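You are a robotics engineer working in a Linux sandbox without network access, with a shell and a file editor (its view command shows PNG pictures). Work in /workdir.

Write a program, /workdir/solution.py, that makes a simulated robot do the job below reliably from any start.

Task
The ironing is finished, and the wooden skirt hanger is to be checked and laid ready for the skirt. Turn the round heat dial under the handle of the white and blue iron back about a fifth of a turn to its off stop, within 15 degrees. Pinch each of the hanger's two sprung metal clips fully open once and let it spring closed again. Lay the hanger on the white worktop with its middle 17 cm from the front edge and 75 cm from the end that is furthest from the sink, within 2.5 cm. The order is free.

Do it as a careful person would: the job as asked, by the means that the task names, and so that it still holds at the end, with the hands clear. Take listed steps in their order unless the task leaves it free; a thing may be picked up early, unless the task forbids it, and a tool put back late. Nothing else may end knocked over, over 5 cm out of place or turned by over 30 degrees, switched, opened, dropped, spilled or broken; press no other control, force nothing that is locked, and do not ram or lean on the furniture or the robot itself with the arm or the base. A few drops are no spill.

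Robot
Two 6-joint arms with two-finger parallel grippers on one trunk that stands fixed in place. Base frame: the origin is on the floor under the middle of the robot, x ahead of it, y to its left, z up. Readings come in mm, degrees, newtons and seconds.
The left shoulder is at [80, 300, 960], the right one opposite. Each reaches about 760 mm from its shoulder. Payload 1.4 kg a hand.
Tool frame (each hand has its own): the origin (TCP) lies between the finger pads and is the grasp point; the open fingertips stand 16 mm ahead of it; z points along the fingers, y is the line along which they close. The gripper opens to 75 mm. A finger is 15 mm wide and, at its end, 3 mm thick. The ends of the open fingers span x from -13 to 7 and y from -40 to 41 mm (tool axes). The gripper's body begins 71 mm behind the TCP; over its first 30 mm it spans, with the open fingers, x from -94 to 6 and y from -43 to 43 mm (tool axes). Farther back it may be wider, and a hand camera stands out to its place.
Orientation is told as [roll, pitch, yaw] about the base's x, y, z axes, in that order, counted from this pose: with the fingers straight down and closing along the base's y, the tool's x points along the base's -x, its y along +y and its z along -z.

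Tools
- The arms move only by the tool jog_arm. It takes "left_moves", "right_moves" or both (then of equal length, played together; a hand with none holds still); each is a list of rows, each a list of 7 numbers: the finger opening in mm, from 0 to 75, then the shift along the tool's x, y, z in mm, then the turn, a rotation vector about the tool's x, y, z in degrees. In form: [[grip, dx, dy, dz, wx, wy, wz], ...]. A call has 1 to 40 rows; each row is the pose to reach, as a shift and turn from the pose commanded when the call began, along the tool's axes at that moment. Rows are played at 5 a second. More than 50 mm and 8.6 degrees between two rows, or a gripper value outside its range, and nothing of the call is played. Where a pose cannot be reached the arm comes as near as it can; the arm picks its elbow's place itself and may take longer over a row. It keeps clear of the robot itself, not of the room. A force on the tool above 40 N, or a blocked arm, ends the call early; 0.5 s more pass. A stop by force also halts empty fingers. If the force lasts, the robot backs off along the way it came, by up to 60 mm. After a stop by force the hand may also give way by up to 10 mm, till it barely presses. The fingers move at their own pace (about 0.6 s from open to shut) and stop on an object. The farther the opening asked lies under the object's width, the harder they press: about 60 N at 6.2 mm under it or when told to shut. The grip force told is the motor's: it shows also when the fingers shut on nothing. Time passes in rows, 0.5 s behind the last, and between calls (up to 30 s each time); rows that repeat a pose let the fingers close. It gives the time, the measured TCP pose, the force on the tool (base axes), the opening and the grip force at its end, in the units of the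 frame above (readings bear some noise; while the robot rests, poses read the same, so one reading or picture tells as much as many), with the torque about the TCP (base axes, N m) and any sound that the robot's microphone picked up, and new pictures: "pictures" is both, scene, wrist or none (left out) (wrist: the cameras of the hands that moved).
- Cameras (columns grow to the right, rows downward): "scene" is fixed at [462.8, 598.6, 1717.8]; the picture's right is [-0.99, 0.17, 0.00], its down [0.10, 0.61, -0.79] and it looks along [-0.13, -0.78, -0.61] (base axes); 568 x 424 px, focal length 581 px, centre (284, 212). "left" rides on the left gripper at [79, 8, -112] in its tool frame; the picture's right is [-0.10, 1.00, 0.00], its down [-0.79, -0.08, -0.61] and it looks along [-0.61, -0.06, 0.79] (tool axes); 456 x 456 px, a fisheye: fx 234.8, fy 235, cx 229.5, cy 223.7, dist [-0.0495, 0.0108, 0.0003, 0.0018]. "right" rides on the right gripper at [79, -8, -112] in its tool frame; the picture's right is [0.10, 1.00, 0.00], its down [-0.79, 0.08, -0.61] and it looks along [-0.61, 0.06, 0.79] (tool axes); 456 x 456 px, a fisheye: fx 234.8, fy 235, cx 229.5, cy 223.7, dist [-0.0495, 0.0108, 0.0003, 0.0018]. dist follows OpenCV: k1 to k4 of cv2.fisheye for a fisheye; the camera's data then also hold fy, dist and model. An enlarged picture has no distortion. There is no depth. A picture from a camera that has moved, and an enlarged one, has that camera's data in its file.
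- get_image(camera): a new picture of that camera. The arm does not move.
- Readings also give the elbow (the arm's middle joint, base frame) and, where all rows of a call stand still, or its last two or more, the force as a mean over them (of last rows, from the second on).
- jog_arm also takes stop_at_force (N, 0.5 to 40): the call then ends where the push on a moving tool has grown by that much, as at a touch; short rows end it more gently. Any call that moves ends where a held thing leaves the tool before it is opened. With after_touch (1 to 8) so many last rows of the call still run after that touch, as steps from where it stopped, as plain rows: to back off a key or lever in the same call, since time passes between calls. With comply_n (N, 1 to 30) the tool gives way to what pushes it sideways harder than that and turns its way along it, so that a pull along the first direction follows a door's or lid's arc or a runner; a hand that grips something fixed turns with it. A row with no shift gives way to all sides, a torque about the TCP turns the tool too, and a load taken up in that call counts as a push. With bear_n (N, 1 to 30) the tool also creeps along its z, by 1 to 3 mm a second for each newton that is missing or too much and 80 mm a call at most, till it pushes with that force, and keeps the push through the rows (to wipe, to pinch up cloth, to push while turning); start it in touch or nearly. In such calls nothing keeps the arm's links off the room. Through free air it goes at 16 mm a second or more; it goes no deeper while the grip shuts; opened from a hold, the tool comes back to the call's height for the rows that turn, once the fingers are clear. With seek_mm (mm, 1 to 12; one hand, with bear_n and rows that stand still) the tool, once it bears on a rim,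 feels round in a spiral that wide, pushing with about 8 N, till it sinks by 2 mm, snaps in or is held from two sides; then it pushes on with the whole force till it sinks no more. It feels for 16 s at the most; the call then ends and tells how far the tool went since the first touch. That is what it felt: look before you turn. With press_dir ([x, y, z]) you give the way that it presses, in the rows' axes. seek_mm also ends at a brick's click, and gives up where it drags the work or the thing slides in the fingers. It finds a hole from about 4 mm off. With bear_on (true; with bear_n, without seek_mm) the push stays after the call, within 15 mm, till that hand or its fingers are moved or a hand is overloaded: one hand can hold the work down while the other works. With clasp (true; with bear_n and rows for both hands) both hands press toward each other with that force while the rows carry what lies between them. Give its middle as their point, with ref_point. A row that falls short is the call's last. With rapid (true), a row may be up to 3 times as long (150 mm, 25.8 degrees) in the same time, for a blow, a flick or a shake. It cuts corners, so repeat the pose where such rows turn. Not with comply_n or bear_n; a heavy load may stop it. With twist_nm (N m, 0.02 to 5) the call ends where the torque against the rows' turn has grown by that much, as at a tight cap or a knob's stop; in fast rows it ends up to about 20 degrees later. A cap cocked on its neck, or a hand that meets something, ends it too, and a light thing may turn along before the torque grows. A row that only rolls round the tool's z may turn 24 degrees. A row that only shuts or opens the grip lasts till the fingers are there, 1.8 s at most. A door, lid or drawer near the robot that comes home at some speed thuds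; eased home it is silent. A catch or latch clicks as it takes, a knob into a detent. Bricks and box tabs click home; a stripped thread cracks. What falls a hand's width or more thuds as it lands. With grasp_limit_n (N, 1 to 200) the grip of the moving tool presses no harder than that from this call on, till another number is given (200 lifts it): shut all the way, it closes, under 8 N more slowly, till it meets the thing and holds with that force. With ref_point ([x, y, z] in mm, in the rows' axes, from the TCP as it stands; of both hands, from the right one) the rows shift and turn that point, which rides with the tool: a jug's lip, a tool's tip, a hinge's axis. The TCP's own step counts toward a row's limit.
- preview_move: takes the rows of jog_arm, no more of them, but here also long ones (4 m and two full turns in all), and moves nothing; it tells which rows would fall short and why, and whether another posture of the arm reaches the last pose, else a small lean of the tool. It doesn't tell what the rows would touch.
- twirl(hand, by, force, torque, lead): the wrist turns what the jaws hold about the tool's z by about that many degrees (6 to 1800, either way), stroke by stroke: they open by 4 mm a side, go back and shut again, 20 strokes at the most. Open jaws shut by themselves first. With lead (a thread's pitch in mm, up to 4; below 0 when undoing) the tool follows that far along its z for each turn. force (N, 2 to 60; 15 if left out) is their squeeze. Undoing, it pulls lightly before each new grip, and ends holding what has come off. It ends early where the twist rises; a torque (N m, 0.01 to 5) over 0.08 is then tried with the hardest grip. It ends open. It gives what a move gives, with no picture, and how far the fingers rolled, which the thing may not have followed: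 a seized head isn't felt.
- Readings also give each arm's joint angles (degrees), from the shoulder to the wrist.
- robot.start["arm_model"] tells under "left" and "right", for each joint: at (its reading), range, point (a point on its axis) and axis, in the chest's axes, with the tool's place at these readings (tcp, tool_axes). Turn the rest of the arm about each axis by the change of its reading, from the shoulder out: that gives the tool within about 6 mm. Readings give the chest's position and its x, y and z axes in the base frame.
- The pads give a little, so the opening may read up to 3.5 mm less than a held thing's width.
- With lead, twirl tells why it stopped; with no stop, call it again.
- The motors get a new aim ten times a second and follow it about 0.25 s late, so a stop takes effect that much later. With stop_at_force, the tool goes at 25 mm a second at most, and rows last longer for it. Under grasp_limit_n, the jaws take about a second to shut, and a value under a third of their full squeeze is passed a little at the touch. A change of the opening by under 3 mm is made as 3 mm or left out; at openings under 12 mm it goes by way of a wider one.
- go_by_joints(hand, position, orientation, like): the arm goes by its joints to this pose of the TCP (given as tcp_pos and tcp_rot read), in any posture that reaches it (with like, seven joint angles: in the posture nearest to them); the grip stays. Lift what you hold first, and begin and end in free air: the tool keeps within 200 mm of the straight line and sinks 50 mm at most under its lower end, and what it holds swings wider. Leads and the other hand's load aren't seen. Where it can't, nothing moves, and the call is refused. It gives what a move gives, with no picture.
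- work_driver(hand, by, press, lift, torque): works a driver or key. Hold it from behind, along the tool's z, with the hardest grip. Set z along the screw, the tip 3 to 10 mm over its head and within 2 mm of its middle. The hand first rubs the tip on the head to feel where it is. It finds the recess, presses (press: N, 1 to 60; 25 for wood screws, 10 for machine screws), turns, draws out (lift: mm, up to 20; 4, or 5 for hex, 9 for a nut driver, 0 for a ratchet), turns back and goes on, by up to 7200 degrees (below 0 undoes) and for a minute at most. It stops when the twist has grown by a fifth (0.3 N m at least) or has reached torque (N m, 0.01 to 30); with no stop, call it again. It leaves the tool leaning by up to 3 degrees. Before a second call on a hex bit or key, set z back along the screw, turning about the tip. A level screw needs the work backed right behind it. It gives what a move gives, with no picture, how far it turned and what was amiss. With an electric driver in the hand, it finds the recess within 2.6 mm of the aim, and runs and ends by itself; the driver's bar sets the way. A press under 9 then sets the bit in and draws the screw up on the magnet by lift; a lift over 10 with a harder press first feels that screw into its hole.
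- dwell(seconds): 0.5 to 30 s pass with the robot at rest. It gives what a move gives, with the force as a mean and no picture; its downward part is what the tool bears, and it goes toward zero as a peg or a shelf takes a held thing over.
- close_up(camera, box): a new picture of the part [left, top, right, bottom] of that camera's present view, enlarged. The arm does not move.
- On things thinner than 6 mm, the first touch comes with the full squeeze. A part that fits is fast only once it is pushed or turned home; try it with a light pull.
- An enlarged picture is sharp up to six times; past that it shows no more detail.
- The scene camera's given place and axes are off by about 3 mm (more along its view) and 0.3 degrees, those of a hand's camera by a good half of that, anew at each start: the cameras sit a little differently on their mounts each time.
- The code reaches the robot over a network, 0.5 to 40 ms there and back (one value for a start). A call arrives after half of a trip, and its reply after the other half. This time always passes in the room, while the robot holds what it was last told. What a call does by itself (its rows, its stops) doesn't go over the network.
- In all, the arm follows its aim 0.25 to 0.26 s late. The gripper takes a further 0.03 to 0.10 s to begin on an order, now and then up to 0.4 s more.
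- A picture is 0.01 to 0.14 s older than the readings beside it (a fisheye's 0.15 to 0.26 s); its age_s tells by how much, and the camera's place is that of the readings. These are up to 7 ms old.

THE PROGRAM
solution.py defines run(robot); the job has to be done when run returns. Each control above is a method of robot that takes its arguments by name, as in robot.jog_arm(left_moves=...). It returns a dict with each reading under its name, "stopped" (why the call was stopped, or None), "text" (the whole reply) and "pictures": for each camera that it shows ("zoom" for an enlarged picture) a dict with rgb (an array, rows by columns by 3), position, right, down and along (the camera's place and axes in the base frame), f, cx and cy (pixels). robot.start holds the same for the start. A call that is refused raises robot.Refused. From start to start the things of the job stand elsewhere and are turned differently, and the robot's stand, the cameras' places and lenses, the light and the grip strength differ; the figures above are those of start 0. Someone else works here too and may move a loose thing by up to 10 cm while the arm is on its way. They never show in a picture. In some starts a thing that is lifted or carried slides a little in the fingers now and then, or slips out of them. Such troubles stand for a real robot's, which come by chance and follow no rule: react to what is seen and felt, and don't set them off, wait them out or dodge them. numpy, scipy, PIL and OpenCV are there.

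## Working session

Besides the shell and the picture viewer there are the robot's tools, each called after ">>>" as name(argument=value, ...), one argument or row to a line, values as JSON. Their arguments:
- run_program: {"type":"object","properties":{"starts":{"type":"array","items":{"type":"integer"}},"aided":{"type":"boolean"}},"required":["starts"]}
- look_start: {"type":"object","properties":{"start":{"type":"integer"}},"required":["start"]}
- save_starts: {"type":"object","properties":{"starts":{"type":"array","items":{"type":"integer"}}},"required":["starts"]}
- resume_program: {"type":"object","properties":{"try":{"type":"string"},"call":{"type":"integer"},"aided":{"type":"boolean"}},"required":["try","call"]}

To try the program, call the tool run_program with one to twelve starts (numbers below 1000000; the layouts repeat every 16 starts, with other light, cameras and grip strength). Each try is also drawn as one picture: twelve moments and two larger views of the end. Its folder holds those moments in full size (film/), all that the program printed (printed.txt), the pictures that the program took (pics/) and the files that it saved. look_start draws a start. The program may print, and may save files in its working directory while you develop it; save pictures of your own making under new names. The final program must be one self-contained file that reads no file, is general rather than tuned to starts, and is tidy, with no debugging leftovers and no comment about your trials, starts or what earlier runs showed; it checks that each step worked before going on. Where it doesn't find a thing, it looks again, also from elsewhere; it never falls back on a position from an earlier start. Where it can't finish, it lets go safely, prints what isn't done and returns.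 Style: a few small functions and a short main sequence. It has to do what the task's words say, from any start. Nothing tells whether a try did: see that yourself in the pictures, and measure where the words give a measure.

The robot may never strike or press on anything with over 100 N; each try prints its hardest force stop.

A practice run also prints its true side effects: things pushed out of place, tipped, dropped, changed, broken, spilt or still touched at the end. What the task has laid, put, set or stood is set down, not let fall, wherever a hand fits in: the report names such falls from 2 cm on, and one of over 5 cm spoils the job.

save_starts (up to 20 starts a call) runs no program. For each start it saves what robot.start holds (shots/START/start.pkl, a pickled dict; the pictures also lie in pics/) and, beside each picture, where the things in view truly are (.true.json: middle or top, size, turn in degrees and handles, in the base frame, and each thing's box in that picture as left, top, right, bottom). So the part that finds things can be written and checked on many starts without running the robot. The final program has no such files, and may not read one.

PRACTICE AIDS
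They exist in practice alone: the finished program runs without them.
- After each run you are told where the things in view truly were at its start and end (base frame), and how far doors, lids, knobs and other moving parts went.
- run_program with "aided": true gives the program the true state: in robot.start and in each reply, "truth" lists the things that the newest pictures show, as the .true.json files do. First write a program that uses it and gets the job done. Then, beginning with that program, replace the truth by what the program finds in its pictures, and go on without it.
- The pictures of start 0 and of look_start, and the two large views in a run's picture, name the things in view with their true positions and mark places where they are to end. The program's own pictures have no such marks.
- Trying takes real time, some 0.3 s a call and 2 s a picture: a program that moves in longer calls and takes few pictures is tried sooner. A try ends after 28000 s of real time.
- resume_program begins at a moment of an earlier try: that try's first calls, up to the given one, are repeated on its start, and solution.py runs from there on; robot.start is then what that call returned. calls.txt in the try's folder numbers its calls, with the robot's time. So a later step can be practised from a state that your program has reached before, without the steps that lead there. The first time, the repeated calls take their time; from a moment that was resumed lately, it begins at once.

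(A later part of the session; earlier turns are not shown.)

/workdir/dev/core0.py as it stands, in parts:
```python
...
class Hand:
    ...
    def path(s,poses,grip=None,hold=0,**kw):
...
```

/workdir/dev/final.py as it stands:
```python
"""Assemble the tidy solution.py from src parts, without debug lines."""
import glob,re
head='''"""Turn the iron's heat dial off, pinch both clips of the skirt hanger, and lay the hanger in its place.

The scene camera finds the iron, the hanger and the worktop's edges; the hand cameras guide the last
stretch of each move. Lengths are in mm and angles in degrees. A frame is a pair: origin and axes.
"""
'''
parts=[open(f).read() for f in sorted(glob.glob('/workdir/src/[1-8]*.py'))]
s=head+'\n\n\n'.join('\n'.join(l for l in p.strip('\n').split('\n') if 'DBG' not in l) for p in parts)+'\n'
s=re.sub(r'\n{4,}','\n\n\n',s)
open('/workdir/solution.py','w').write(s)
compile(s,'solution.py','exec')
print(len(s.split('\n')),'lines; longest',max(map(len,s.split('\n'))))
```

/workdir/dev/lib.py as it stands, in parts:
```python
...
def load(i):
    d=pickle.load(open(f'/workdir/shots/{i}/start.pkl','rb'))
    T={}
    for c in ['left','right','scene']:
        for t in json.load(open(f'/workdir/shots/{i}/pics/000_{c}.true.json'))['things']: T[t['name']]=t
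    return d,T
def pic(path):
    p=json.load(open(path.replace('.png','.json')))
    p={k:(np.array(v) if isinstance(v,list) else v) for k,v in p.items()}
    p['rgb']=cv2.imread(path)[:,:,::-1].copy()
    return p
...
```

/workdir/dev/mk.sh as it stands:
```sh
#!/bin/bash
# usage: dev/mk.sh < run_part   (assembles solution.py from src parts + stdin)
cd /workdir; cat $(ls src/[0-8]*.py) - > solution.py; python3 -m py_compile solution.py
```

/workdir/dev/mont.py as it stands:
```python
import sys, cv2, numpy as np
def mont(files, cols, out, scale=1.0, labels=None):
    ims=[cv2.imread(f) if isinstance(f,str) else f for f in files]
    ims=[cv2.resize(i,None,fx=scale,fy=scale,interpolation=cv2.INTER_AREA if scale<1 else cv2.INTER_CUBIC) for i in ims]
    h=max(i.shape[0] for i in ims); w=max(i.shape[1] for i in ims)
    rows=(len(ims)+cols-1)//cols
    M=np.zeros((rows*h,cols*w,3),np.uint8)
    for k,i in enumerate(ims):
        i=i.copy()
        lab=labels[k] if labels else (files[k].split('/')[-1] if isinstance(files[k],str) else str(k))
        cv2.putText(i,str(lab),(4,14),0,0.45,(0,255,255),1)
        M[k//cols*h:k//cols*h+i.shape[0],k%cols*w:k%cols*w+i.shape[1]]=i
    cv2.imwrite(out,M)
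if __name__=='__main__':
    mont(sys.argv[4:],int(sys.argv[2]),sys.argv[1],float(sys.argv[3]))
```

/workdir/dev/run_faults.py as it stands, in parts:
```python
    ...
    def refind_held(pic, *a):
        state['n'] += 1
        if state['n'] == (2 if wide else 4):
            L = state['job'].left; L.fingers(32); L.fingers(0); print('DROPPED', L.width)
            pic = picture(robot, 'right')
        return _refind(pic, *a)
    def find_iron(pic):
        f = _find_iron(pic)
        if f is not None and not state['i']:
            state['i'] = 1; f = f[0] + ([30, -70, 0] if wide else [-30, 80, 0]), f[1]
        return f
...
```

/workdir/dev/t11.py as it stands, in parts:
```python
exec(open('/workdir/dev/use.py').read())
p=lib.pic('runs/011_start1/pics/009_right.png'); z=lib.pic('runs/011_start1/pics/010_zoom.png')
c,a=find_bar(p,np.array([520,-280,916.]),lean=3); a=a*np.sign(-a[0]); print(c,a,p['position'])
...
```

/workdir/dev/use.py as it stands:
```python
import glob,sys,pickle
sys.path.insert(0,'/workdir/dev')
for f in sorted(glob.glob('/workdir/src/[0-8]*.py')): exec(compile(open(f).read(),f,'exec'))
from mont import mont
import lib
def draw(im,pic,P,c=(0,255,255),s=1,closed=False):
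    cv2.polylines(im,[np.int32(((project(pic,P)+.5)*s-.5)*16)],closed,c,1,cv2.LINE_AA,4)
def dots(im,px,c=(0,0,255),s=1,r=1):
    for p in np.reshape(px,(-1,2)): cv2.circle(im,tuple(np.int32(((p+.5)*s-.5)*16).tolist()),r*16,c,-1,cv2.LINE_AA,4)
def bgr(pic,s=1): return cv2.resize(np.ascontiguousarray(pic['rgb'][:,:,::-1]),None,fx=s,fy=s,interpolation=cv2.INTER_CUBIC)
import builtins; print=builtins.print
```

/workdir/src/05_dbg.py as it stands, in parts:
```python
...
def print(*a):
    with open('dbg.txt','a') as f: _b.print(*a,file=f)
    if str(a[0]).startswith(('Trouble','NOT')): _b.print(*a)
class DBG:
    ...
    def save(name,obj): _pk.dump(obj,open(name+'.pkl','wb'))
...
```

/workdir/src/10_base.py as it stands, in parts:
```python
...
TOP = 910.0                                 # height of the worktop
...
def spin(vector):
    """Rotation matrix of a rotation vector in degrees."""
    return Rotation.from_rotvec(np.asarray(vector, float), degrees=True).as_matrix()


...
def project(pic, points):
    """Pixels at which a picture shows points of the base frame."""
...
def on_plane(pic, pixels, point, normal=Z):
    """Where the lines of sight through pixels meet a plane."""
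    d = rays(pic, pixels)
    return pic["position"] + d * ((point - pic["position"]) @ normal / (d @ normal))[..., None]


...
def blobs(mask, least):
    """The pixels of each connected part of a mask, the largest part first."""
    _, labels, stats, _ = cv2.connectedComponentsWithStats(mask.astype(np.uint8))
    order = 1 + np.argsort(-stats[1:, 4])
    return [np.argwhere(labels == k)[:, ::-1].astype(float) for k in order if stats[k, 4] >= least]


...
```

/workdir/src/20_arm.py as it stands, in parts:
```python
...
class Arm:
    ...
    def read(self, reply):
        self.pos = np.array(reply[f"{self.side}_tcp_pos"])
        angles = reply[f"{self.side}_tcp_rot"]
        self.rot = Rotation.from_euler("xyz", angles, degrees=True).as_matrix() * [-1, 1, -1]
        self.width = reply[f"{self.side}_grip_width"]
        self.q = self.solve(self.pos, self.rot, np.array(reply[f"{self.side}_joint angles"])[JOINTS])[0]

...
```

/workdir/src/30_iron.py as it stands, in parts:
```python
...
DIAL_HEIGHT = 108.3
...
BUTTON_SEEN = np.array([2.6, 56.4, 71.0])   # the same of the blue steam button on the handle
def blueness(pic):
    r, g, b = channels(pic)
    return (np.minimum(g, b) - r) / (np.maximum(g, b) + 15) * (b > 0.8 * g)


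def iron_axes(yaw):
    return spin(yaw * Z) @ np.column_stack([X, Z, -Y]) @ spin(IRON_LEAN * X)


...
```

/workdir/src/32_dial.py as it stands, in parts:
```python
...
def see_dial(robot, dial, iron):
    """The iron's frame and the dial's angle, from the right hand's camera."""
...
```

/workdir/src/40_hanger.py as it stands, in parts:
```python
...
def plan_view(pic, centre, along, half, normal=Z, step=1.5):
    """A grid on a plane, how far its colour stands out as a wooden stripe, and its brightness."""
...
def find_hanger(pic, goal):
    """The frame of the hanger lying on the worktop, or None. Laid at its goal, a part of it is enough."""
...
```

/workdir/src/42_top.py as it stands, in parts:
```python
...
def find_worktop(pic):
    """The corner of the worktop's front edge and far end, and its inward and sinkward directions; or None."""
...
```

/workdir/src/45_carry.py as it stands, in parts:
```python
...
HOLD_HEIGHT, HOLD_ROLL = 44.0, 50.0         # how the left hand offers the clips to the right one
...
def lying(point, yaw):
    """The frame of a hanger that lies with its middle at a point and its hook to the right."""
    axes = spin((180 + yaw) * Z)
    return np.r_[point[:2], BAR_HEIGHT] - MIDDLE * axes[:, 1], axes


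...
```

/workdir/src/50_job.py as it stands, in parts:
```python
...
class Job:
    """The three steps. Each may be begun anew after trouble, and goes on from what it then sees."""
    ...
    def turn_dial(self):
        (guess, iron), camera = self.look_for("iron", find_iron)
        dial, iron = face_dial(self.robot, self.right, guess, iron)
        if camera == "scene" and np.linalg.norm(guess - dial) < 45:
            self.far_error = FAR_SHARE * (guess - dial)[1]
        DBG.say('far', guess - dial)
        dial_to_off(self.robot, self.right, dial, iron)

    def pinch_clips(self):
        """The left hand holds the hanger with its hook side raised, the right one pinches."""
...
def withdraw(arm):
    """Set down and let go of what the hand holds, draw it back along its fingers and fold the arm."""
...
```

>>> run_program(
  starts=[1019],
  aided=true,
)

```text
start 1019: the program ran to its end; ended at 71 s after 40 calls; force stops 0; side effects: none; picture: runs/031_start1019/film.png
truly, at the start (base frame, mm): steam iron heat dial middle [575.0, -571.0, 1018.0], turned to 70.0 degrees (shut 0.0, open 270.0); skirt hanger left clip middle [554.0, -148.0, 923.0], turned to -0.0 degrees (shut 0.0, open 22.0); skirt hanger right clip middle [334.0, -148.0, 923.0], turned to -0.0 degrees (shut 0.0, open 22.0); skirt hanger middle [444.0, -169.0, 916.0], turned -180.0 degrees; white worktop top [480.0, -150.0, 910.0], turned -180.0 degrees; boiler mains switch middle [211.0, -687.0, 1101.0], turned to 10.0 degrees (shut -10.0, open 10.0); washer programme dial middle [299.0, 170.0, 754.0], turned to 0.0 degrees (shut 0.0, open 300.0); washer start button middle [305.0, 373.0, 730.0], slid to -0.0 (shut 0.0, open 3.0); washer extra rinse button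 middle [305.0, 417.0, 730.0], slid to -0.0 (shut 0.0, open 3.0); washer spin speed button middle [305.0, 461.0, 730.0], slid to -0.0 (shut 0.0, open 3.0); steam iron middle [569.0, -569.0, 1035.0], turned 160.0 degrees; steam iron cord middle [621.0, -638.0, 918.0]; detergent drawer middle [367.0, 610.0, 736.0], slid to 0.0 (shut 0.0, open 150.0); handkerchief middle [718.0, 422.0, 918.0], its own corners [[817.0, 533.0, 919.0], [610.0, 518.0, 918.0], [619.0, 311.0, 918.0], [826.0, 324.0, 918.0]], 100% lying open
truly, at the end (base frame, mm): steam iron heat dial middle [575.0, -571.0, 1018.0], turned to 0.0 degrees (shut 0.0, open 270.0); skirt hanger left clip middle [617.0, -89.0, 923.0], turned to -0.0 degrees (shut 0.0, open 22.0); skirt hanger right clip middle [397.0, -90.0, 923.0], turned to -0.0 degrees (shut 0.0, open 22.0); skirt hanger middle [507.0, -110.0, 916.0], turned -180.0 degrees; white worktop top [480.0, -150.0, 910.0], turned -180.0 degrees; washer spin speed button middle [305.0, 461.0, 730.0], slid to -0.0 (shut 0.0, open 3.0); bucket handle middle [349.0, -19.0, 666.0], turned to -0.0 degrees (shut 0.0, open 200.0); washer extra rinse button middle [305.0, 417.0, 730.0], slid to -0.0 (shut 0.0, open 3.0); washer start button middle [305.0, 373.0, 730.0], slid to -0.0 (shut 0.0, open 3.0); detergent drawer middle [367.0, 610.0, 736.0], slid to 0.0 (shut 0.0, open 150.0); sponge middle [785.0, -208.0, 930.0]; bucket middle [402.0, -95.0, 601.0], turned -180.0 degrees; storage box middle [785.0, -88.0, 1012.0], turned -179.0 degrees; sponge middle [785.0, -288.0, 930.0]; washer programme dial middle [299.0, 170.0, 754.0], turned to 0.0 degrees (shut 0.0, open 300.0); duster middle [783.0, 9.0, 915.0], its own corners [[884.0, 139.0, 915.0],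 [694.0, 143.0, 915.0], [688.0, -114.0, 916.0], [878.0, -119.0, 916.0]], 100% lying open
truly, parts that move: steam iron heat dial turns from 0 (shut) to 270 (open) degrees: 70 at the start, -0 to 70 on the way, 0 at the end; skirt hanger left clip turns from 0 (shut) to 22 (open) degrees: -0 at the start, -0 to -0 on the way, -0 at the end; skirt hanger right clip turns from 0 (shut) to 22 (open) degrees: -0 at the start, -0 to -0 on the way, -0 at the end; boiler mains switch turns from -10 (shut) to 10 (open) degrees: 10 at the start, 10 to 10 on the way, 10 at the end; washer programme dial turns from 0 (shut) to 300 (open) degrees: 0 at the start, 0 to 0 on the way, 0 at the end; washer start button slides from 0 (shut) to 3 (open) mm: -0 at the start, -0 to -0 on the way, -0 at the end; washer extra rinse button slides from 0 (shut) to 3 (open) mm: -0 at the start, -0 to -0 on the way, -0 at the end; washer spin speed button slides from 0 (shut) to 3 (open) mm: -0 at the start, -0 to -0 on the way, -0 at the end
Trouble the hanger is no longer where it was seen
```

```bash
cd /workdir && python3 dev/final.py; grep -v '^nib\|^read' runs/031_start1019/dbg.txt | cut -c1-170 | grep -v 'down err' | tail -50
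```

```text
805 lines; longest 119
far [  1.9 -17.   -6.4]
TEXT ['heard: click']
stroke end [-17.4   3.9   2.7] lag [ 3.  36.4  1.9] F [0.4 5.2 4.4]
goal [476.4  66.5 910. ] yaw 1.50 [16.6 12.9  4.3  0.4]
fetch [ 451.4 -155.9  916. ] [-1. -0.  0.] None scene
near right [ 451.4 -155.9  916. ] [-1. -0.  0.] (1, 20, 38)
right bar [(73, 34)] [ -4.3 -12.5] 1.4
Trouble the hanger is no longer where it was seen
```

```bash
cd /workdir && cat > dev/run_short.py <<'E'

def run(robot):
    job = Job(robot)
    job.turn_dial()
    for _ in range(4):
        try: return job.pinch_clips()
        except Trouble as t:
            print('Trouble', t)
            if 'pinched' in str(t): return
            withdraw(job.right); withdraw(job.left)
E
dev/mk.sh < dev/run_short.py
```

```text
(no output)
```

>>> run_program(
  starts=[1019],
  aided=true,
)

```text
start 1019: the program ran to its end; ended at 218 s after 125 calls; force stops 0; side effects: none; picture: runs/032_start1019/film.png
truly, at the start (base frame, mm): steam iron heat dial middle [575.0, -571.0, 1018.0], turned to 70.0 degrees (shut 0.0, open 270.0); skirt hanger left clip middle [554.0, -148.0, 923.0], turned to -0.0 degrees (shut 0.0, open 22.0); skirt hanger right clip middle [334.0, -148.0, 923.0], turned to -0.0 degrees (shut 0.0, open 22.0); skirt hanger middle [444.0, -169.0, 916.0], turned -180.0 degrees; white worktop top [480.0, -150.0, 910.0], turned -180.0 degrees; boiler mains switch middle [211.0, -687.0, 1101.0], turned to 10.0 degrees (shut -10.0, open 10.0); washer programme dial middle [299.0, 170.0, 754.0], turned to 0.0 degrees (shut 0.0, open 300.0); washer start button middle [305.0, 373.0, 730.0], slid to -0.0 (shut 0.0, open 3.0); washer extra rinse button middle [305.0, 417.0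, 730.0], slid to -0.0 (shut 0.0, open 3.0); washer spin speed button middle [305.0, 461.0, 730.0], slid to -0.0 (shut 0.0, open 3.0); steam iron middle [569.0, -569.0, 1035.0], turned 160.0 degrees; steam iron cord middle [621.0, -638.0, 918.0]; detergent drawer middle [367.0, 610.0, 736.0], slid to 0.0 (shut 0.0, open 150.0); handkerchief middle [718.0, 422.0, 918.0], its own corners [[817.0, 533.0, 919.0], [610.0, 518.0, 918.0], [619.0, 311.0, 918.0], [826.0, 324.0, 918.0]], 100% lying open
truly, at the end (base frame, mm): steam iron heat dial middle [575.0, -571.0, 1018.0], turned to 0.0 degrees (shut 0.0, open 270.0); skirt hanger left clip middle [584.0, 37.0, 923.0], turned to -0.0 degrees (shut 0.0, open 22.0); skirt hanger right clip middle [389.0, 138.0, 923.0], turned to -0.0 degrees (shut 0.0, open 22.0); skirt hanger middle [477.0, 69.0, 916.0], turned 153.0 degrees; white worktop top [480.0, -150.0, 910.0], turned -180.0 degrees; washer programme dial middle [299.0, 170.0, 754.0], turned to 0.0 degrees (shut 0.0, open 300.0); duster middle [783.0, 9.0, 915.0], its own corners [[884.0, 139.0, 915.0], [694.0, 143.0, 915.0], [688.0, -114.0, 916.0], [878.0, -119.0, 916.0]], 100% lying open; bucket handle middle [349.0, -19.0, 666.0], turned to -0.0 degrees (shut 0.0, open 200.0); storage box middle [785.0, -88.0, 1012.0], turned -179.0 degrees; steam iron middle [569.0, -569.0, 1035.0], turned 160.0 degrees; washer start button middle [305.0, 373.0, 730.0], slid to -0.0 (shut 0.0, open 3.0); handkerchief middle [718.0, 422.0, 918.0], its own corners [[817.0, 533.0, 919.0], [610.0, 518.0, 918.0], [619.0, 311.0, 918.0], [826.0, 324.0, 918.0]], 100% lying open; washer extra rinse button middle [305.0, 417.0, 730.0], slid to -0.0 (shut 0.0, open 3.0); bucket middle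 [402.0, -95.0, 601.0], turned -180.0 degrees
truly, parts that move: steam iron heat dial turns from 0 (shut) to 270 (open) degrees: 70 at the start, -0 to 70 on the way, 0 at the end; skirt hanger left clip turns from 0 (shut) to 22 (open) degrees: -0 at the start, -0 to 22 on the way, -0 at the end; skirt hanger right clip turns from 0 (shut) to 22 (open) degrees: -0 at the start, -0 to 22 on the way, -0 at the end; boiler mains switch turns from -10 (shut) to 10 (open) degrees: 10 at the start, 10 to 10 on the way, 10 at the end; washer programme dial turns from 0 (shut) to 300 (open) degrees: 0 at the start, 0 to 0 on the way, 0 at the end; washer start button slides from 0 (shut) to 3 (open) mm: -0 at the start, -0 to -0 on the way, -0 at the end; washer extra rinse button slides from 0 (shut) to 3 (open) mm: -0 at the start, -0 to -0 on the way, -0 at the end; washer spin speed button slides from 0 (shut) to 3 (open) mm: -0 at the start, -0 to -0 on the way, -0 at the end
```

```bash
cd /workdir && python3 dev/final.py; grep -v '^nib\|^read' runs/032_start1019/dbg.txt | cut -c1-150 | grep -v 'down err' | tail -42
```

```text
805 lines; longest 119
far [  2.1 -16.5  -6.4]
TEXT ['heard: click']
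stroke end [-17.6   4.4   1.2] lag [ 3.2 37.   0.6] F [-0.5  5.5  1.1]
goal [476.4  66.5 910. ] yaw 1.50 [16.7 12.8  4.6  0.5]
fetch [ 451.3 -155.9  916. ] [-1. -0.  0.] None scene
near right [ 451.3 -155.9  916. ] [-1. -0.  0.] (1, 20, 38)
right bar [(73, 34)] [ -3.5 -12.9] 1.2
right bar [(68, 32)] [ -3.2 -12. ] 0.1
right lift err [-2.8 -2.3 -3.3] lag [-2.7 -3.8 -8.5] F [-0.6, -0.5, -3.5] w 15.2 t 83.7 ([441.0, -175.0, 945.0], 179.0, 4)
fetch [429.6 -21.9 916. ] [-1.   0.2  0. ] (1, 20, 38) scene
left bar [(60, 21)] [ -7.2 -14.5] -1.1
left bar [(63, 25)] [ -7.4 -12.3] -0.4
left lift err [-2.5  1.6 -1.9] lag [-3.4  0.3  0.7] F [-4.7, 4.5, -1.7] w 15.2 t 124.8 ([416.0, -33.0, 940.0], 168.0, 3)
 held [ 10.2  -7.9 -18.8] 1.6
 held [ -9.8 -21.2   5.7] -0.7
 held [11.1 12.9  9.3] -4.4
 pinch -1 0 err [ 2.1 -0.7 -2.1] lag [-4.1 -2.1 -0.7] w 45.2 (-0.0, array([-7. ,  1.4, -2.2]))
TEXT ['heard: thud']
 pinch -1 0 err [ 0.9 -2.  -3. ] lag [-2.9 -2.5 -2.2] w 11.8 (-0.0, array([-10.8,  -7.2,   6.3]))
 held [-1.3 -0.4 -8.2] 3.0
 held [-12.4 -21.7   6.7] -0.0
 held [5.  7.7 6.2] -3.3
 pinch -1 12 err [ 0.7  0.4 -0.4] lag [-3.  -2.4  0.9] w 45.6 (-0.0, array([-0.2,  9.1,  1.4]))
TEXT ['heard: thud']
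 pinch -1 12 err [-1.1 -0.9 -2.1] lag [-1.6 -3.6 -1.1] w 18.6 (22.0, array([-1. ,  5.1,  4.5]))
 held [ -6.    0.1 -14.6] -1.3
 held [ 0.2 -9.8  2.9] -0.2
 held [ -3.3 -12.2   6.3] -1.5
 pinch 1 0 err [ 0.7 -1.6 -2.1] lag [-3.4 -2.2 -3. ] w 45.6 (-0.0, array([11. , 11.1,  1.8]))
TEXT ['heard: thud']
 pinch 1 0 err [ 0.1 -3.  -5.4] lag [-3.5 -4.  -6.2] w 18.6 (22.0, array([9.8, 7.6, 1.2]))
```

```bash
cd /workdir && cat > dev/t50.py <<'E'
"""usage: t50.py TRYDIR first count clip: overlay of refind_held on a try's right pictures"""
import sys,glob,os
exec(open('/workdir/dev/use.py').read())
d,first,count,clip=sys.argv[1],int(sys.argv[2]),int(sys.argv[3]),int(sys.argv[4])
fs=sorted(glob.glob(d+'/pics/*.png')); num=lambda f:int(os.path.basename(f)[:3])
w=find_worktop(lib.pic([f for f in fs if 'scene' in f and num(f)>20][0]))
level=lying([(w[0]+90*w[1]+750*w[2])[0],-40],-30); h=level[0]+HOLD_HEIGHT*Z,level[1]@spin(HOLD_ROLL*X)
ims=[]
for k,f in enumerate([f for f in fs if 'right' in f and num(f)>=first][:count]):
    if k%3==0: sights=[]
    p=lib.pic(f); centre,axes=h; end=np.array([149,-6,0])*clip
    grid,wood,_=plan_view(p,centre+axes@(end-35*clip*X),axes[:,0],(60,85),axes[:,1],1.0)
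    m=project(p,grid).astype(np.float32); im=cv2.remap(p['rgb'][:,:,::-1].copy(),m[...,0],m[...,1],cv2.INTER_LINEAR)
    im=cv2.resize(im,None,fx=2,fy=2); mask=np.zeros(wood.shape,np.uint8); pt=blobs(wood>22,400)[0].astype(int); mask[pt[:,1],pt[:,0]]=1
    cs,_=cv2.findContours(cv2.resize(mask,None,fx=2,fy=2,interpolation=0),cv2.RETR_LIST,cv2.CHAIN_APPROX_NONE); cv2.drawContours(im,cs,-1,(0,255,0),1)
    h=refind_held(p,h,clip,sights); ims.append(im)
mont(ims,3,'/tmp/held.png')
E
ls runs/030_start1019/pics/*right.png | tr '\n' ' ' | sed 's#runs/030_start1019/pics/##g; s#_right.png##g'; echo; python3 dev/t50.py runs/030_start1019 80 9 -1
```

```text
000 009 012 016 019 024 032 048 050 091 094 096 105 108 110 119 122 124 180 183 185 194 196 198 207 209 211 264 266 268 277 279 281 290 292 294 346 348 351 359 361 363 372 374 376 427 429 431 439 442 444 
 held [ 10.2  -7.9 -14.9] 0.7
 held [ -7.  -14.4   4.1] -0.6
 held [19.1 29.  -2.3] 4.8
 held [-1.2 -0.2 -6.2] -4.1
 held [-12.4 -24.6   5.5] -0.7
 held [22.2 32.4 -1.9] 4.7
 held [-1.8  0.3 -5.6] -4.1
 held [-15.4 -28.6   5.6] -0.4
 held [20.7 30.  -1.4] 3.9
```

View /tmp/held.png

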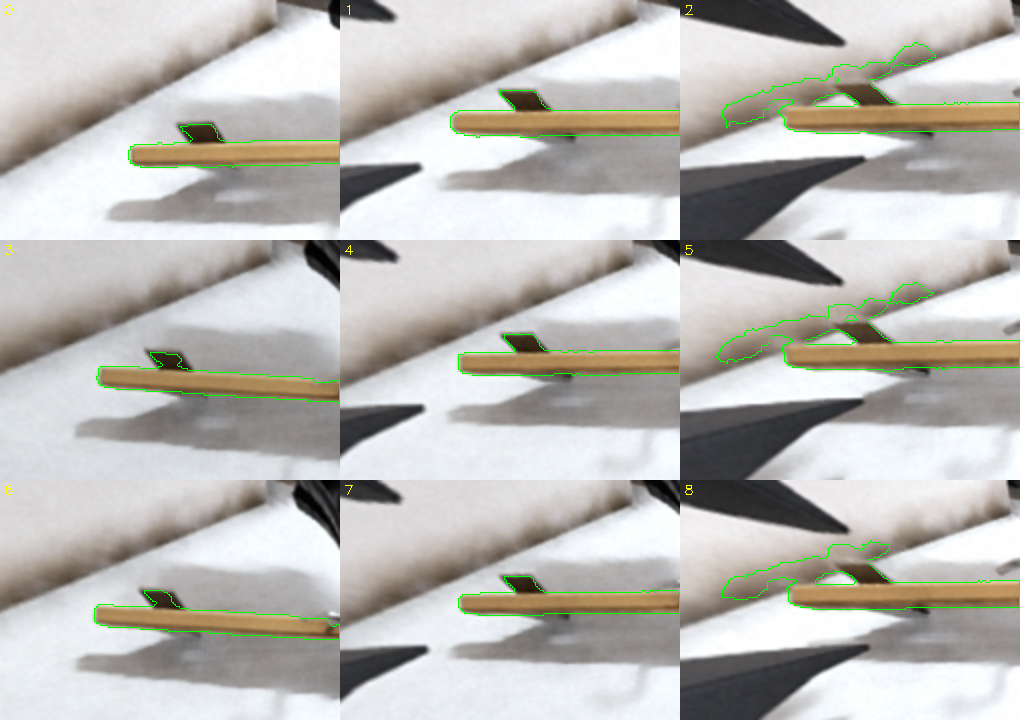

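```bash
cd /workdir && cat > dev/t51.py <<'E'
import sys,glob,os,pickle
exec(open('/workdir/dev/use.py').read())
DBG.held=lambda *a:None
num=lambda f:int(os.path.basename(f)[:3])
looks=[]
for d in sorted(glob.glob('runs/0[23]*_start*')):
    if int(d[5:8])<20: continue
    fs=sorted(glob.glob(d+'/pics/*.png'))
    w=next((w for w in (find_worktop(lib.pic(f)) for f in fs if 'scene' in f and num(f)>20) if w is not None),None)
    if w is None: continue
    level=lying([(w[0]+90*w[1]+750*w[2])[0],-40],-30); held=level[0]+HOLD_HEIGHT*Z,level[1]@spin(HOLD_ROLL*X)
    k=0;last=None
    for f in fs[3:]:
        if 'right' not in f: last=None; continue
        p=lib.pic(f); rel=(p['position']-held[0])@held[1]
        if not (rel[1]>60 and abs(rel[2])<110 and np.linalg.norm(rel)<400 and p['along']@held[1][:,1]<-.5): last=None; continue
        clip=1 if rel[0]>90 else -1
        if clip!=last: h=held;k=0
        last=clip
        if k%3==0: sights=[]
        centre,axes=h; end=np.array([149,-6,0])*clip
        grid,wood,light=plan_view(p,centre+axes@(end-35*clip*X),axes[:,0],(60,85),axes[:,1],1.0)
        m=project(p,grid).astype(np.float32)
        looks.append(dict(f=f,k=k,clip=clip,xyz=(grid-centre)@axes,wood=wood,im=cv2.remap(p['rgb'][:,:,::-1].copy(),m[...,0],m[...,1],cv2.INTER_LINEAR)))
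        try: h=refind_held(p,h,clip,sights)
        except Trouble: last=None
        k+=1
pickle.dump(looks,open('/tmp/looks.pkl','wb')); print(len(looks),len({l['f'].split('/')[1] for l in looks}))
E
python3 dev/t51.py && cat > dev/t52.py <<'E'
import pickle
exec(open('/workdir/dev/use.py').read())
looks=pickle.load(open('/tmp/looks.pkl','rb'))
def fit(l,mask):
    parts=blobs(mask,400)
    if not parts: return np.full(4,np.nan)
    x,y,z=l['xyz'][tuple(parts[0].astype(int).T[::-1])].T; clip=l['clip']
    tip=clip*np.percentile(clip*x,99.5); near=abs(x-tip)<75
    s,h=np.polyfit(x[near]-tip,z[near],1)
    return np.array([tip*clip,h,np.degrees(s)*clip,np.std(z[near]-h-s*(x[near]-tip))])
def opened(m,h=5,w=15): return cv2.morphologyEx(np.uint8(m),cv2.MORPH_OPEN,np.ones((h,w)))>0
top=np.array([np.percentile(l['wood'],97) for l in looks]); print('bar level',np.percentile(top,[0,5,50,95,100]))
old=np.array([fit(l,l['wood']>22) for l in looks])
print('old spread',np.nanpercentile(old[:,3],[0,50,90,97,100]))
if __name__=='__main__':
  for share in (.35,.42,.5,.6):
    new=np.array([fit(l,l['wood']>max(22,share*t)) for l,t in zip(looks,top)]); d=new-old
    print(share,'median',np.nanmedian(d,0).round(2),'p5',np.nanpercentile(d,5,0).round(1),'p95',np.nanpercentile(d,95,0).round(1),'spread',np.nanpercentile(new[:,3],[0,50,90,97,100]),'nan',np.isnan(new[:,0]).sum(),
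      'big',sorted({looks[i]['f'].split('/')[1][:3]+'_'+looks[i]['f'].split('/')[1][9:] for i in np.where(abs(d[:,:2]).max(1)>4)[0]}))
E
python3 dev/t52.py
```

```text
492 52
bar level [ 3.5 14.3 63.  85.8 92.9]
old spread [ 3.   4.2  6.3  8.1 11.5]
0.35 median [ 0.  0.  0. -0.] p5 [-2.  -1.5 -0.4 -1.9] p95 [0.  0.1 0.8 0. ] spread [ 3.   4.   5.8  6.4 11.1] nan 74 big ['028_1003', '029_10', '030_1014', '030_1019', '032_1019']
0.42 median [-0.   0.   0.  -0.2] p5 [-4.3 -1.9 -0.7 -2.6] p95 [0.  0.2 2.2 0. ] spread [ 3.   3.8  4.7  5.8 10.7] nan 74 big ['020_0', '027_213', '028_1003', '028_1010', '029_10', '029_3', '030_1014', '030_1019', '032_1019']
0.5 median [-0.7 -0.   0.  -0.4] p5 [-24.2  -2.4  -1.   -2.9] p95 [0.  0.3 2.3 0. ] spread [ 2.9  3.6  4.2  5.  10.7] nan 74 big ['020_0', '020_15', '023_44', '026_239', '027_213', '027_44', '028_1003', '028_1004', '028_1010', '029_10', '029_3', '030_1014', '030_1019', '032_1019']
0.6 median [-1.  -0.  -0.  -0.6] p5 [-31.6  -2.8  -1.1  -3.1] p95 [0.  0.4 2.5 0. ] spread [ 2.7  3.3  4.   4.8 10.7] nan 74 big ['020_0', '020_15', '020_4', '023_44', '026_210', '026_239', '027_213', '027_44', '028_1003', '028_1004', '028_1008', '028_1010', '029_10', '029_3', '030_1014', '030_1019', '032_1019']
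```

```bash
cd /workdir && cat > dev/t53.py <<'E'
__name__='x'
exec(open('/workdir/dev/t52.py').read())
new=np.array([fit(l,l['wood']>max(22,.42*t)) for l,t in zip(looks,top)]); d=new-old
idx=[i for i in np.where(abs(d[:,:2]).max(1)>4)[0]]
seen={};ims=[];lab=[]
for i in idx:
    key=looks[i]['f'].split('/')[1]
    seen[key]=seen.get(key,0)+1
    if seen[key]>2: continue
    l=looks[i]; im=cv2.resize(l['im'],None,fx=1.5,fy=1.5)
    for thr,c in ((22,(0,0,255)),(max(22,.42*top[i]),(0,255,0))):
        m=np.zeros(l['wood'].shape,np.uint8); pt=blobs(l['wood']>thr,400)[0].astype(int); m[pt[:,1],pt[:,0]]=1
        cs,_=cv2.findContours(cv2.resize(m,None,fx=1.5,fy=1.5,interpolation=0),cv2.RETR_LIST,cv2.CHAIN_APPROX_NONE); cv2.drawContours(im,cs,-1,c,1)
    ims.append(im); lab.append(f"{key[:3]}_{key[9:]} k{l['k']} {d[i,0]:.0f},{d[i,1]:.0f} L{top[i]:.0f}")
mont(ims,4,'/tmp/held.png',labels=lab); print(seen)
print(sorted({(looks[i]['f'].split('/')[1][:3],looks[i]['k']) for i in np.where(np.isnan(old[:,0]))[0]}))
E
python3 dev/t53.py
```

```text
bar level [ 3.5 14.3 63.  85.8 92.9]
old spread [ 3.   4.2  6.3  8.1 11.5]
{'020_start0': 1, '027_start213': 1, '028_start1003': 1, '028_start1010': 1, '029_start10': 1, '029_start3': 1, '030_start1014': 1, '030_start1019': 13, '032_start1019': 3}
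[('020', 0), ('022', 0), ('023', 0), ('026', 0), ('027', 0), ('028', 0), ('029', 0), ('030', 0), ('031', 0), ('032', 0)]
```

View /tmp/held.png

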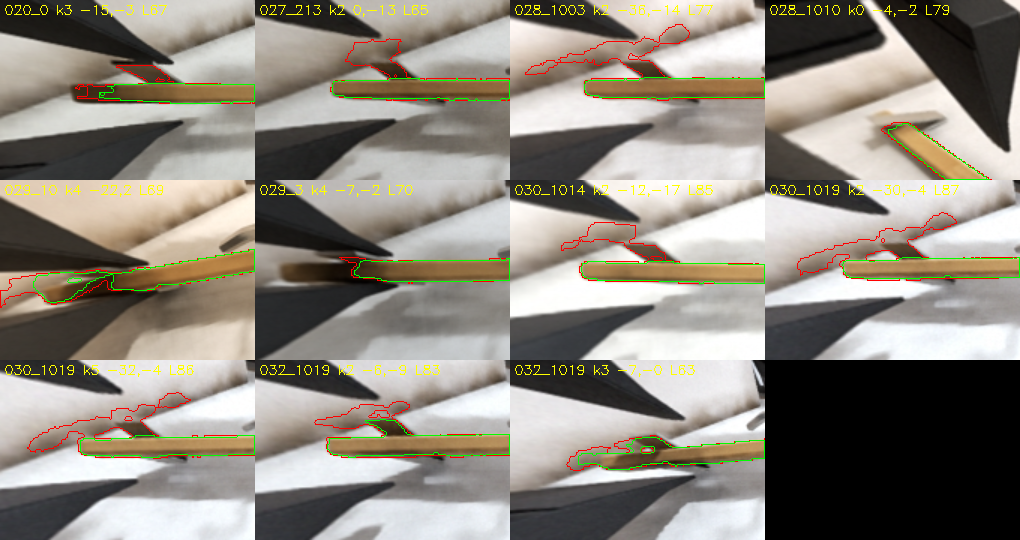

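```bash
cd /workdir && cat > dev/t54.py <<'E'
__name__='x'
exec(open('/workdir/dev/t52.py').read())
keep=[i for i,l in enumerate(looks) if l['f'][5:8] not in('020','029','031','032') and abs(old[i,2])<15]
L=[looks[i] for i in keep]; print(len(L))
def measure(l,k):
    b,g,r=cv2.GaussianBlur(l['im'].astype(np.float32),(0,0),0.7).transpose(2,0,1)
    v=(r-b)*(g>.55*r)/(1 if k is None else r+k)
    return cv2.morphologyEx(v,cv2.MORPH_TOPHAT,np.ones((31,31)))
ref=np.array([fit(l,l['wood']>max(22,.42*np.percentile(l['wood'],97))) for l in L])
for k in (None,200,100,50):
    W=[measure(l,k) for l in L]
    for share in (.25,.3,.35,.4,.45,.5,.55,.6,.7):
        new=np.array([fit(l,w>share*np.percentile(w,97)) for l,w in zip(L,W)]); d=new-ref
        print(k,share,'long %d short %d high %d'%((d[:,0]>3).sum(),(d[:,0]<-3).sum(),(abs(d[:,1])>3).sum()),'med',np.nanmedian(d,0)[:3].round(1),'spread',np.nanpercentile(new[:,3],[50,95,100]))
E
python3 dev/t54.py
```

```text
bar level [ 3.5 14.3 63.  85.8 92.9]
old spread [ 3.   4.2  6.3  8.1 11.5]
310
None 0.25 long 24 short 1 high 24 med [ 1.   0.1 -0.1] spread [ 4.6  8.9 19.4]
None 0.3 long 10 short 1 high 24 med [ 0.3  0.  -0. ] spread [ 4.3  7.1 18.5]
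None 0.35 long 2 short 1 high 5 med [ 0.  0. -0.] spread [ 4.   6.2 17.7]
None 0.4 long 2 short 1 high 4 med [ 0.  0. -0.] spread [ 3.8  5.7 16.8]
None 0.45 long 2 short 2 high 4 med [ 0. -0. -0.] spread [ 3.6  4.2 15.8]
None 0.5 long 2 short 3 high 4 med [-0. -0. -0.] spread [ 3.5  4.  14. ]
None 0.55 long 2 short 3 high 2 med [-0.3  0.  -0.1] spread [3.4 3.9 9. ]
None 0.6 long 0 short 4 high 1 med [-0.7  0.  -0.1] spread [3.3 3.8 5.3]
None 0.7 long 0 short 6 high 0 med [-1.   0.1 -0.1] spread [3.  3.5 4.7]
200 0.25 long 32 short 1 high 32 med [ 0.3  1.3 -0.9] spread [ 6.4 11.1 23.5]
200 0.3 long 17 short 1 high 31 med [ 0.   1.1 -0.5] spread [ 6.1  8.7 22.9]
200 0.35 long 4 short 1 high 14 med [ 0.   1.  -0.2] spread [ 5.7  6.9 20.5]
200 0.4 long 2 short 0 high 5 med [ 0.   0.6 -0.1] spread [ 5.1  6.5 19.5]
200 0.45 long 2 short 0 high 4 med [-0.   0.1 -0.1] spread [ 4.   6.3 18.9]
200 0.5 long 2 short 0 high 4 med [-0.4  0.  -0.1] spread [ 3.8  5.8 18.5]
200 0.55 long 2 short 0 high 4 med [-0.7 -0.  -0.1] spread [ 3.6  5.4 18.3]
200 0.6 long 2 short 0 high 4 med [-1.  -0.  -0.1] spread [ 3.4  4.1 17.9]
200 0.7 long 2 short 3 high 1 med [-1.  -0.  -0.1] spread [3.2 3.6 5.6]
100 0.25 long 32 short 1 high 34 med [ 0.   1.4 -1.1] spread [ 6.5 11.4 25.6]
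100 0.3 long 19 short 1 high 36 med [ 0.   1.4 -0.7] spread [ 6.3  9.6 24.4]
100 0.35 long 4 short 1 high 22 med [ 0.   1.4 -0.4] spread [ 6.1  7.3 21.8]
100 0.4 long 2 short 0 high 14 med [-0.   1.3 -0.3] spread [ 5.8  6.9 20.8]
100 0.45 long 2 short 0 high 6 med [-0.1  1.1 -0.2] spread [ 5.4  6.6 10. ]
100 0.5 long 2 short 0 high 4 med [-0.6  0.7 -0.1] spread [4.9 6.4 6.9]
100 0.55 long 2 short 0 high 4 med [-1.   0.2 -0.1] spread [4.  6.2 6.7]
100 0.6 long 2 short 0 high 4 med [-1.   0.1 -0. ] spread [3.6 5.8 6.6]
100 0.7 long 2 short 0 high 1 med [-1.  -0.  -0.1] spread [3.3 4.5 6.2]
50 0.25 long 37 short 1 high 41 med [ 0.   1.4 -1.3] spread [ 6.5 11.1 18.7]
50 0.3 long 24 short 1 high 35 med [ 0.   1.5 -0.8] spread [ 6.3 10.1 15.9]
50 0.35 long 8 short 1 high 26 med [ 0.   1.5 -0.5] spread [ 6.1  7.4 14. ]
50 0.4 long 3 short 0 high 14 med [-0.   1.5 -0.4] spread [ 6.   6.9 12.5]
50 0.45 long 2 short 0 high 7 med [-0.6  1.4 -0.4] spread [5.8 6.7 9. ]
50 0.5 long 2 short 0 high 4 med [-1.   1.3 -0.3] spread [5.6 6.6 7.1]
50 0.55 long 2 short 0 high 4 med [-1.   1.2 -0.2] spread [5.4 6.4 7. ]
50 0.6 long 2 short 0 high 4 med [-1.   1.1 -0.1] spread [5.  6.3 7. ]
50 0.7 long 2 short 1 high 0 med [-1.   0.3 -0.1] spread [3.7 6.  6.5]
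```

```bash
cd /workdir && sed -i '/^for k in (None/,$d' dev/t54.py && cat >> dev/t54.py <<'E'
W=[measure(l,150) for l in L]; M=[w>.58*np.percentile(w,97) for w in W]
new=np.array([fit(l,m) for l,m in zip(L,M)]); d=new-ref
print('med',np.nanmedian(d,0).round(2),'p2/98',np.nanpercentile(d,[2,98],0).round(1), 'vs old',np.nanmedian(new-old[keep],0).round(2))
ims=[];lab=[]
for i in np.argsort(-abs(d[:,:2]).max(1))[:8]:
    l=L[i]; im=cv2.resize(l['im'],None,fx=1.5,fy=1.5)
    m=np.zeros(l['wood'].shape,np.uint8); pt=blobs(M[i],400)[0].astype(int); m[pt[:,1],pt[:,0]]=1
    cs,_=cv2.findContours(cv2.resize(m,None,fx=1.5,fy=1.5,interpolation=0),cv2.RETR_LIST,cv2.CHAIN_APPROX_NONE); cv2.drawContours(im,cs,-1,(0,255,0),1)
    key=l['f'].split('/')[1]; ims.append(im); lab.append(f"{key[:3]}_{key[9:]} k{l['k']} {d[i,0]:.0f},{d[i,1]:.0f}")
mont(ims,4,'/tmp/held.png',labels=lab); print('level',np.percentile([np.percentile(w,97) for w in W],[0,1,2,5,50,100])*100)
E
python3 dev/t54.py | tail -3
```

```text
med [-1.   0.  -0.1 -0.2] p2/98 [[-1.3 -0.6 -2.3 -0.4]
 [ 0.   1.7  0.7  1.9]] vs old [-1.  -0.1 -0.1 -0.4]
level [ 7.6 10.7 17.9 19.2 22.9 27.1]
```

View /tmp/held.png

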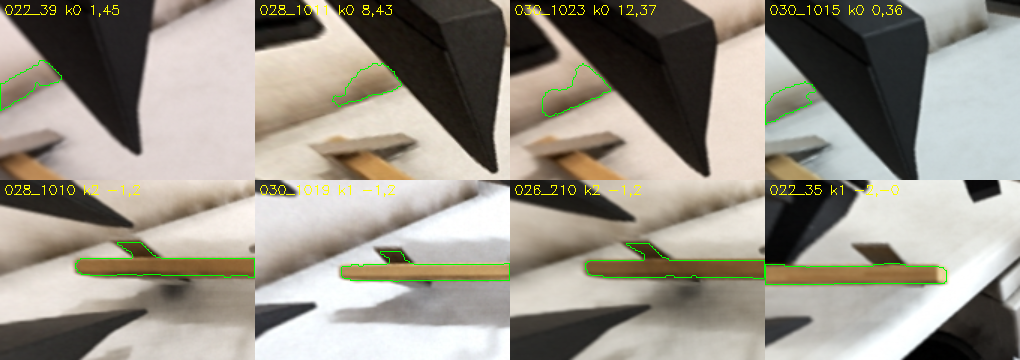

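```bash
cd /workdir && cat > dev/t55.py <<'E'
import sys,glob,os,pickle
exec(open('/workdir/dev/use.py').read())
num=lambda f:int(os.path.basename(f)[:3])
class R:
    def __init__(s,fs): s.fs=fs
    def get_image(s,camera): return {'pictures':{camera:lib.pic(s.fs.pop(0))}}
    def close_up(s,camera,box): return {'pictures':{'zoom':lib.pic(s.fs.pop(0))}}
rows=[];done=set()
for d in sorted(glob.glob('runs/0[23]*_start*')):
    s=int(d.split('start')[-1])
    if int(d[5:8]) in (21,24,25,29) or int(d[5:8])<20 or s in done: continue
    _,T=lib.load(s%16); top=np.array(T['white worktop']['top']); piv=np.array(T['steam iron heat dial']['centre'])
    fs=sorted(glob.glob(d+'/pics/*.png'))[3:]
    sc=[f for f in fs if 'scene' in f]; hand=[f for f in fs if 'right' in f or 'zoom' in f]
    try:
        p=lib.pic([f for f in sc if num(f)<num(hand[0])][-1]); guess,iron=find_iron(p)
        r=R(hand[:]); est=[]; dial=guess
        for _ in range(4):
            dial,iron,_a=see_dial(r,dial,iron); est.append(dial)
        late=[lib.pic(f) for f in sc if num(f)>20][:3]
        w=next(w for w in map(find_worktop,late) if w is not None)
        g=w[0]+141*w[1]+750*w[2]; h=next(h for h in (find_hanger(q,lying(g,-20)) for q in late) if h is not None)
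    except Exception as e: print(d,repr(e)); continue
    done.add(s)
    parts=blobs(blueness(p)>.13,8); ax=iron_axes(-110)
    button=on_plane(p,parts[1].mean(0),(TOP+DIAL_HEIGHT+(ax@BUTTON_SEEN)[2])*Z)-ax@BUTTON_SEEN
    hy=(np.array(T['skirt hanger left clip']['centre'])[1]-14)
    rows.append((s,g[1]-top[1]-200,h[0][1]-hy,guess[1]-piv[1],button[1]-piv[1],*[e[1]-piv[1] for e in est],p['position'][1]-top[1],p['position'][2]-TOP,hy-top[1]))
rows=np.array(rows); np.save('/tmp/far.npy',rows)
print('n',len(rows),'cols: start wall hanger tank button hand0..3'); print('mean',rows.mean(0)[1:9]); print('sd',rows.std(0)[1:9])
print(np.corrcoef(rows[:,1:9].T)[:2].round(2).tolist())
print(rows[np.argsort(-abs(rows[:,1]-rows[:,1].mean()))][:9,:11].round())
E
python3 dev/t55.py
```

```text
runs/026_start209 Trouble('the hand camera does not show the iron')
runs/026_start210 Trouble('the hand camera does not show the iron clearly')
runs/026_start222 Trouble('the hand camera does not show the iron')
runs/026_start226 Trouble('the hand camera does not show the iron clearly')
runs/026_start239 Trouble('the hand camera does not show the iron')
runs/027_start206 Trouble('the hand camera does not show the iron')
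runs/027_start213 Trouble('the hand camera does not show the iron')
runs/027_start225 Trouble('the hand camera does not show the iron')
n 39 cols: start wall hanger tank button hand0..3
mean [2.1 1.1 1.7 1.5 1.4 0.1 0.1 0.5]
sd [10.3  5.7  9.9  9.3  3.2  3.2  3.9  4.1]
[[1.0, 0.96, 0.9, 0.97, 0.01, 0.36, 0.39, 0.39], [0.96, 1.0, 0.88, 0.93, -0.02, 0.29, 0.34, 0.33]]
[[1017.   24.   15.   23.   21.    2.    5.    6.    6.  709.  753.]
 [1012.  -17.   -9.  -25.  -17.    2.   -2.   -2.   -2.  557.  735.]
 [1021.  -17.  -11.  -12.  -18.   -2.   -3.   -4.   -4.  971. 1129.]
 [1007.  -16.   -7.  -16.  -12.    0.   -2.   -3.   -3.  791.  678.]
 [  35.  -14.   -8.   -7.  -15.    3.    1.   -1.   -1.  716.  741.]
 [1008.   17.   11.   18.   14.    3.   -1.   -1.   -0.  979. 1058.]
 [  38.   17.    9.   14.   18.    2.    2.    2.    2.  540.  892.]
 [  40.  -12.  -10.   -9.   -6.    1.   -2.   -2.   -2.  491.  956.]
 [1019.   15.    6.   -6.   14.   10.    8.    9.   11.  727.  662.]]
```

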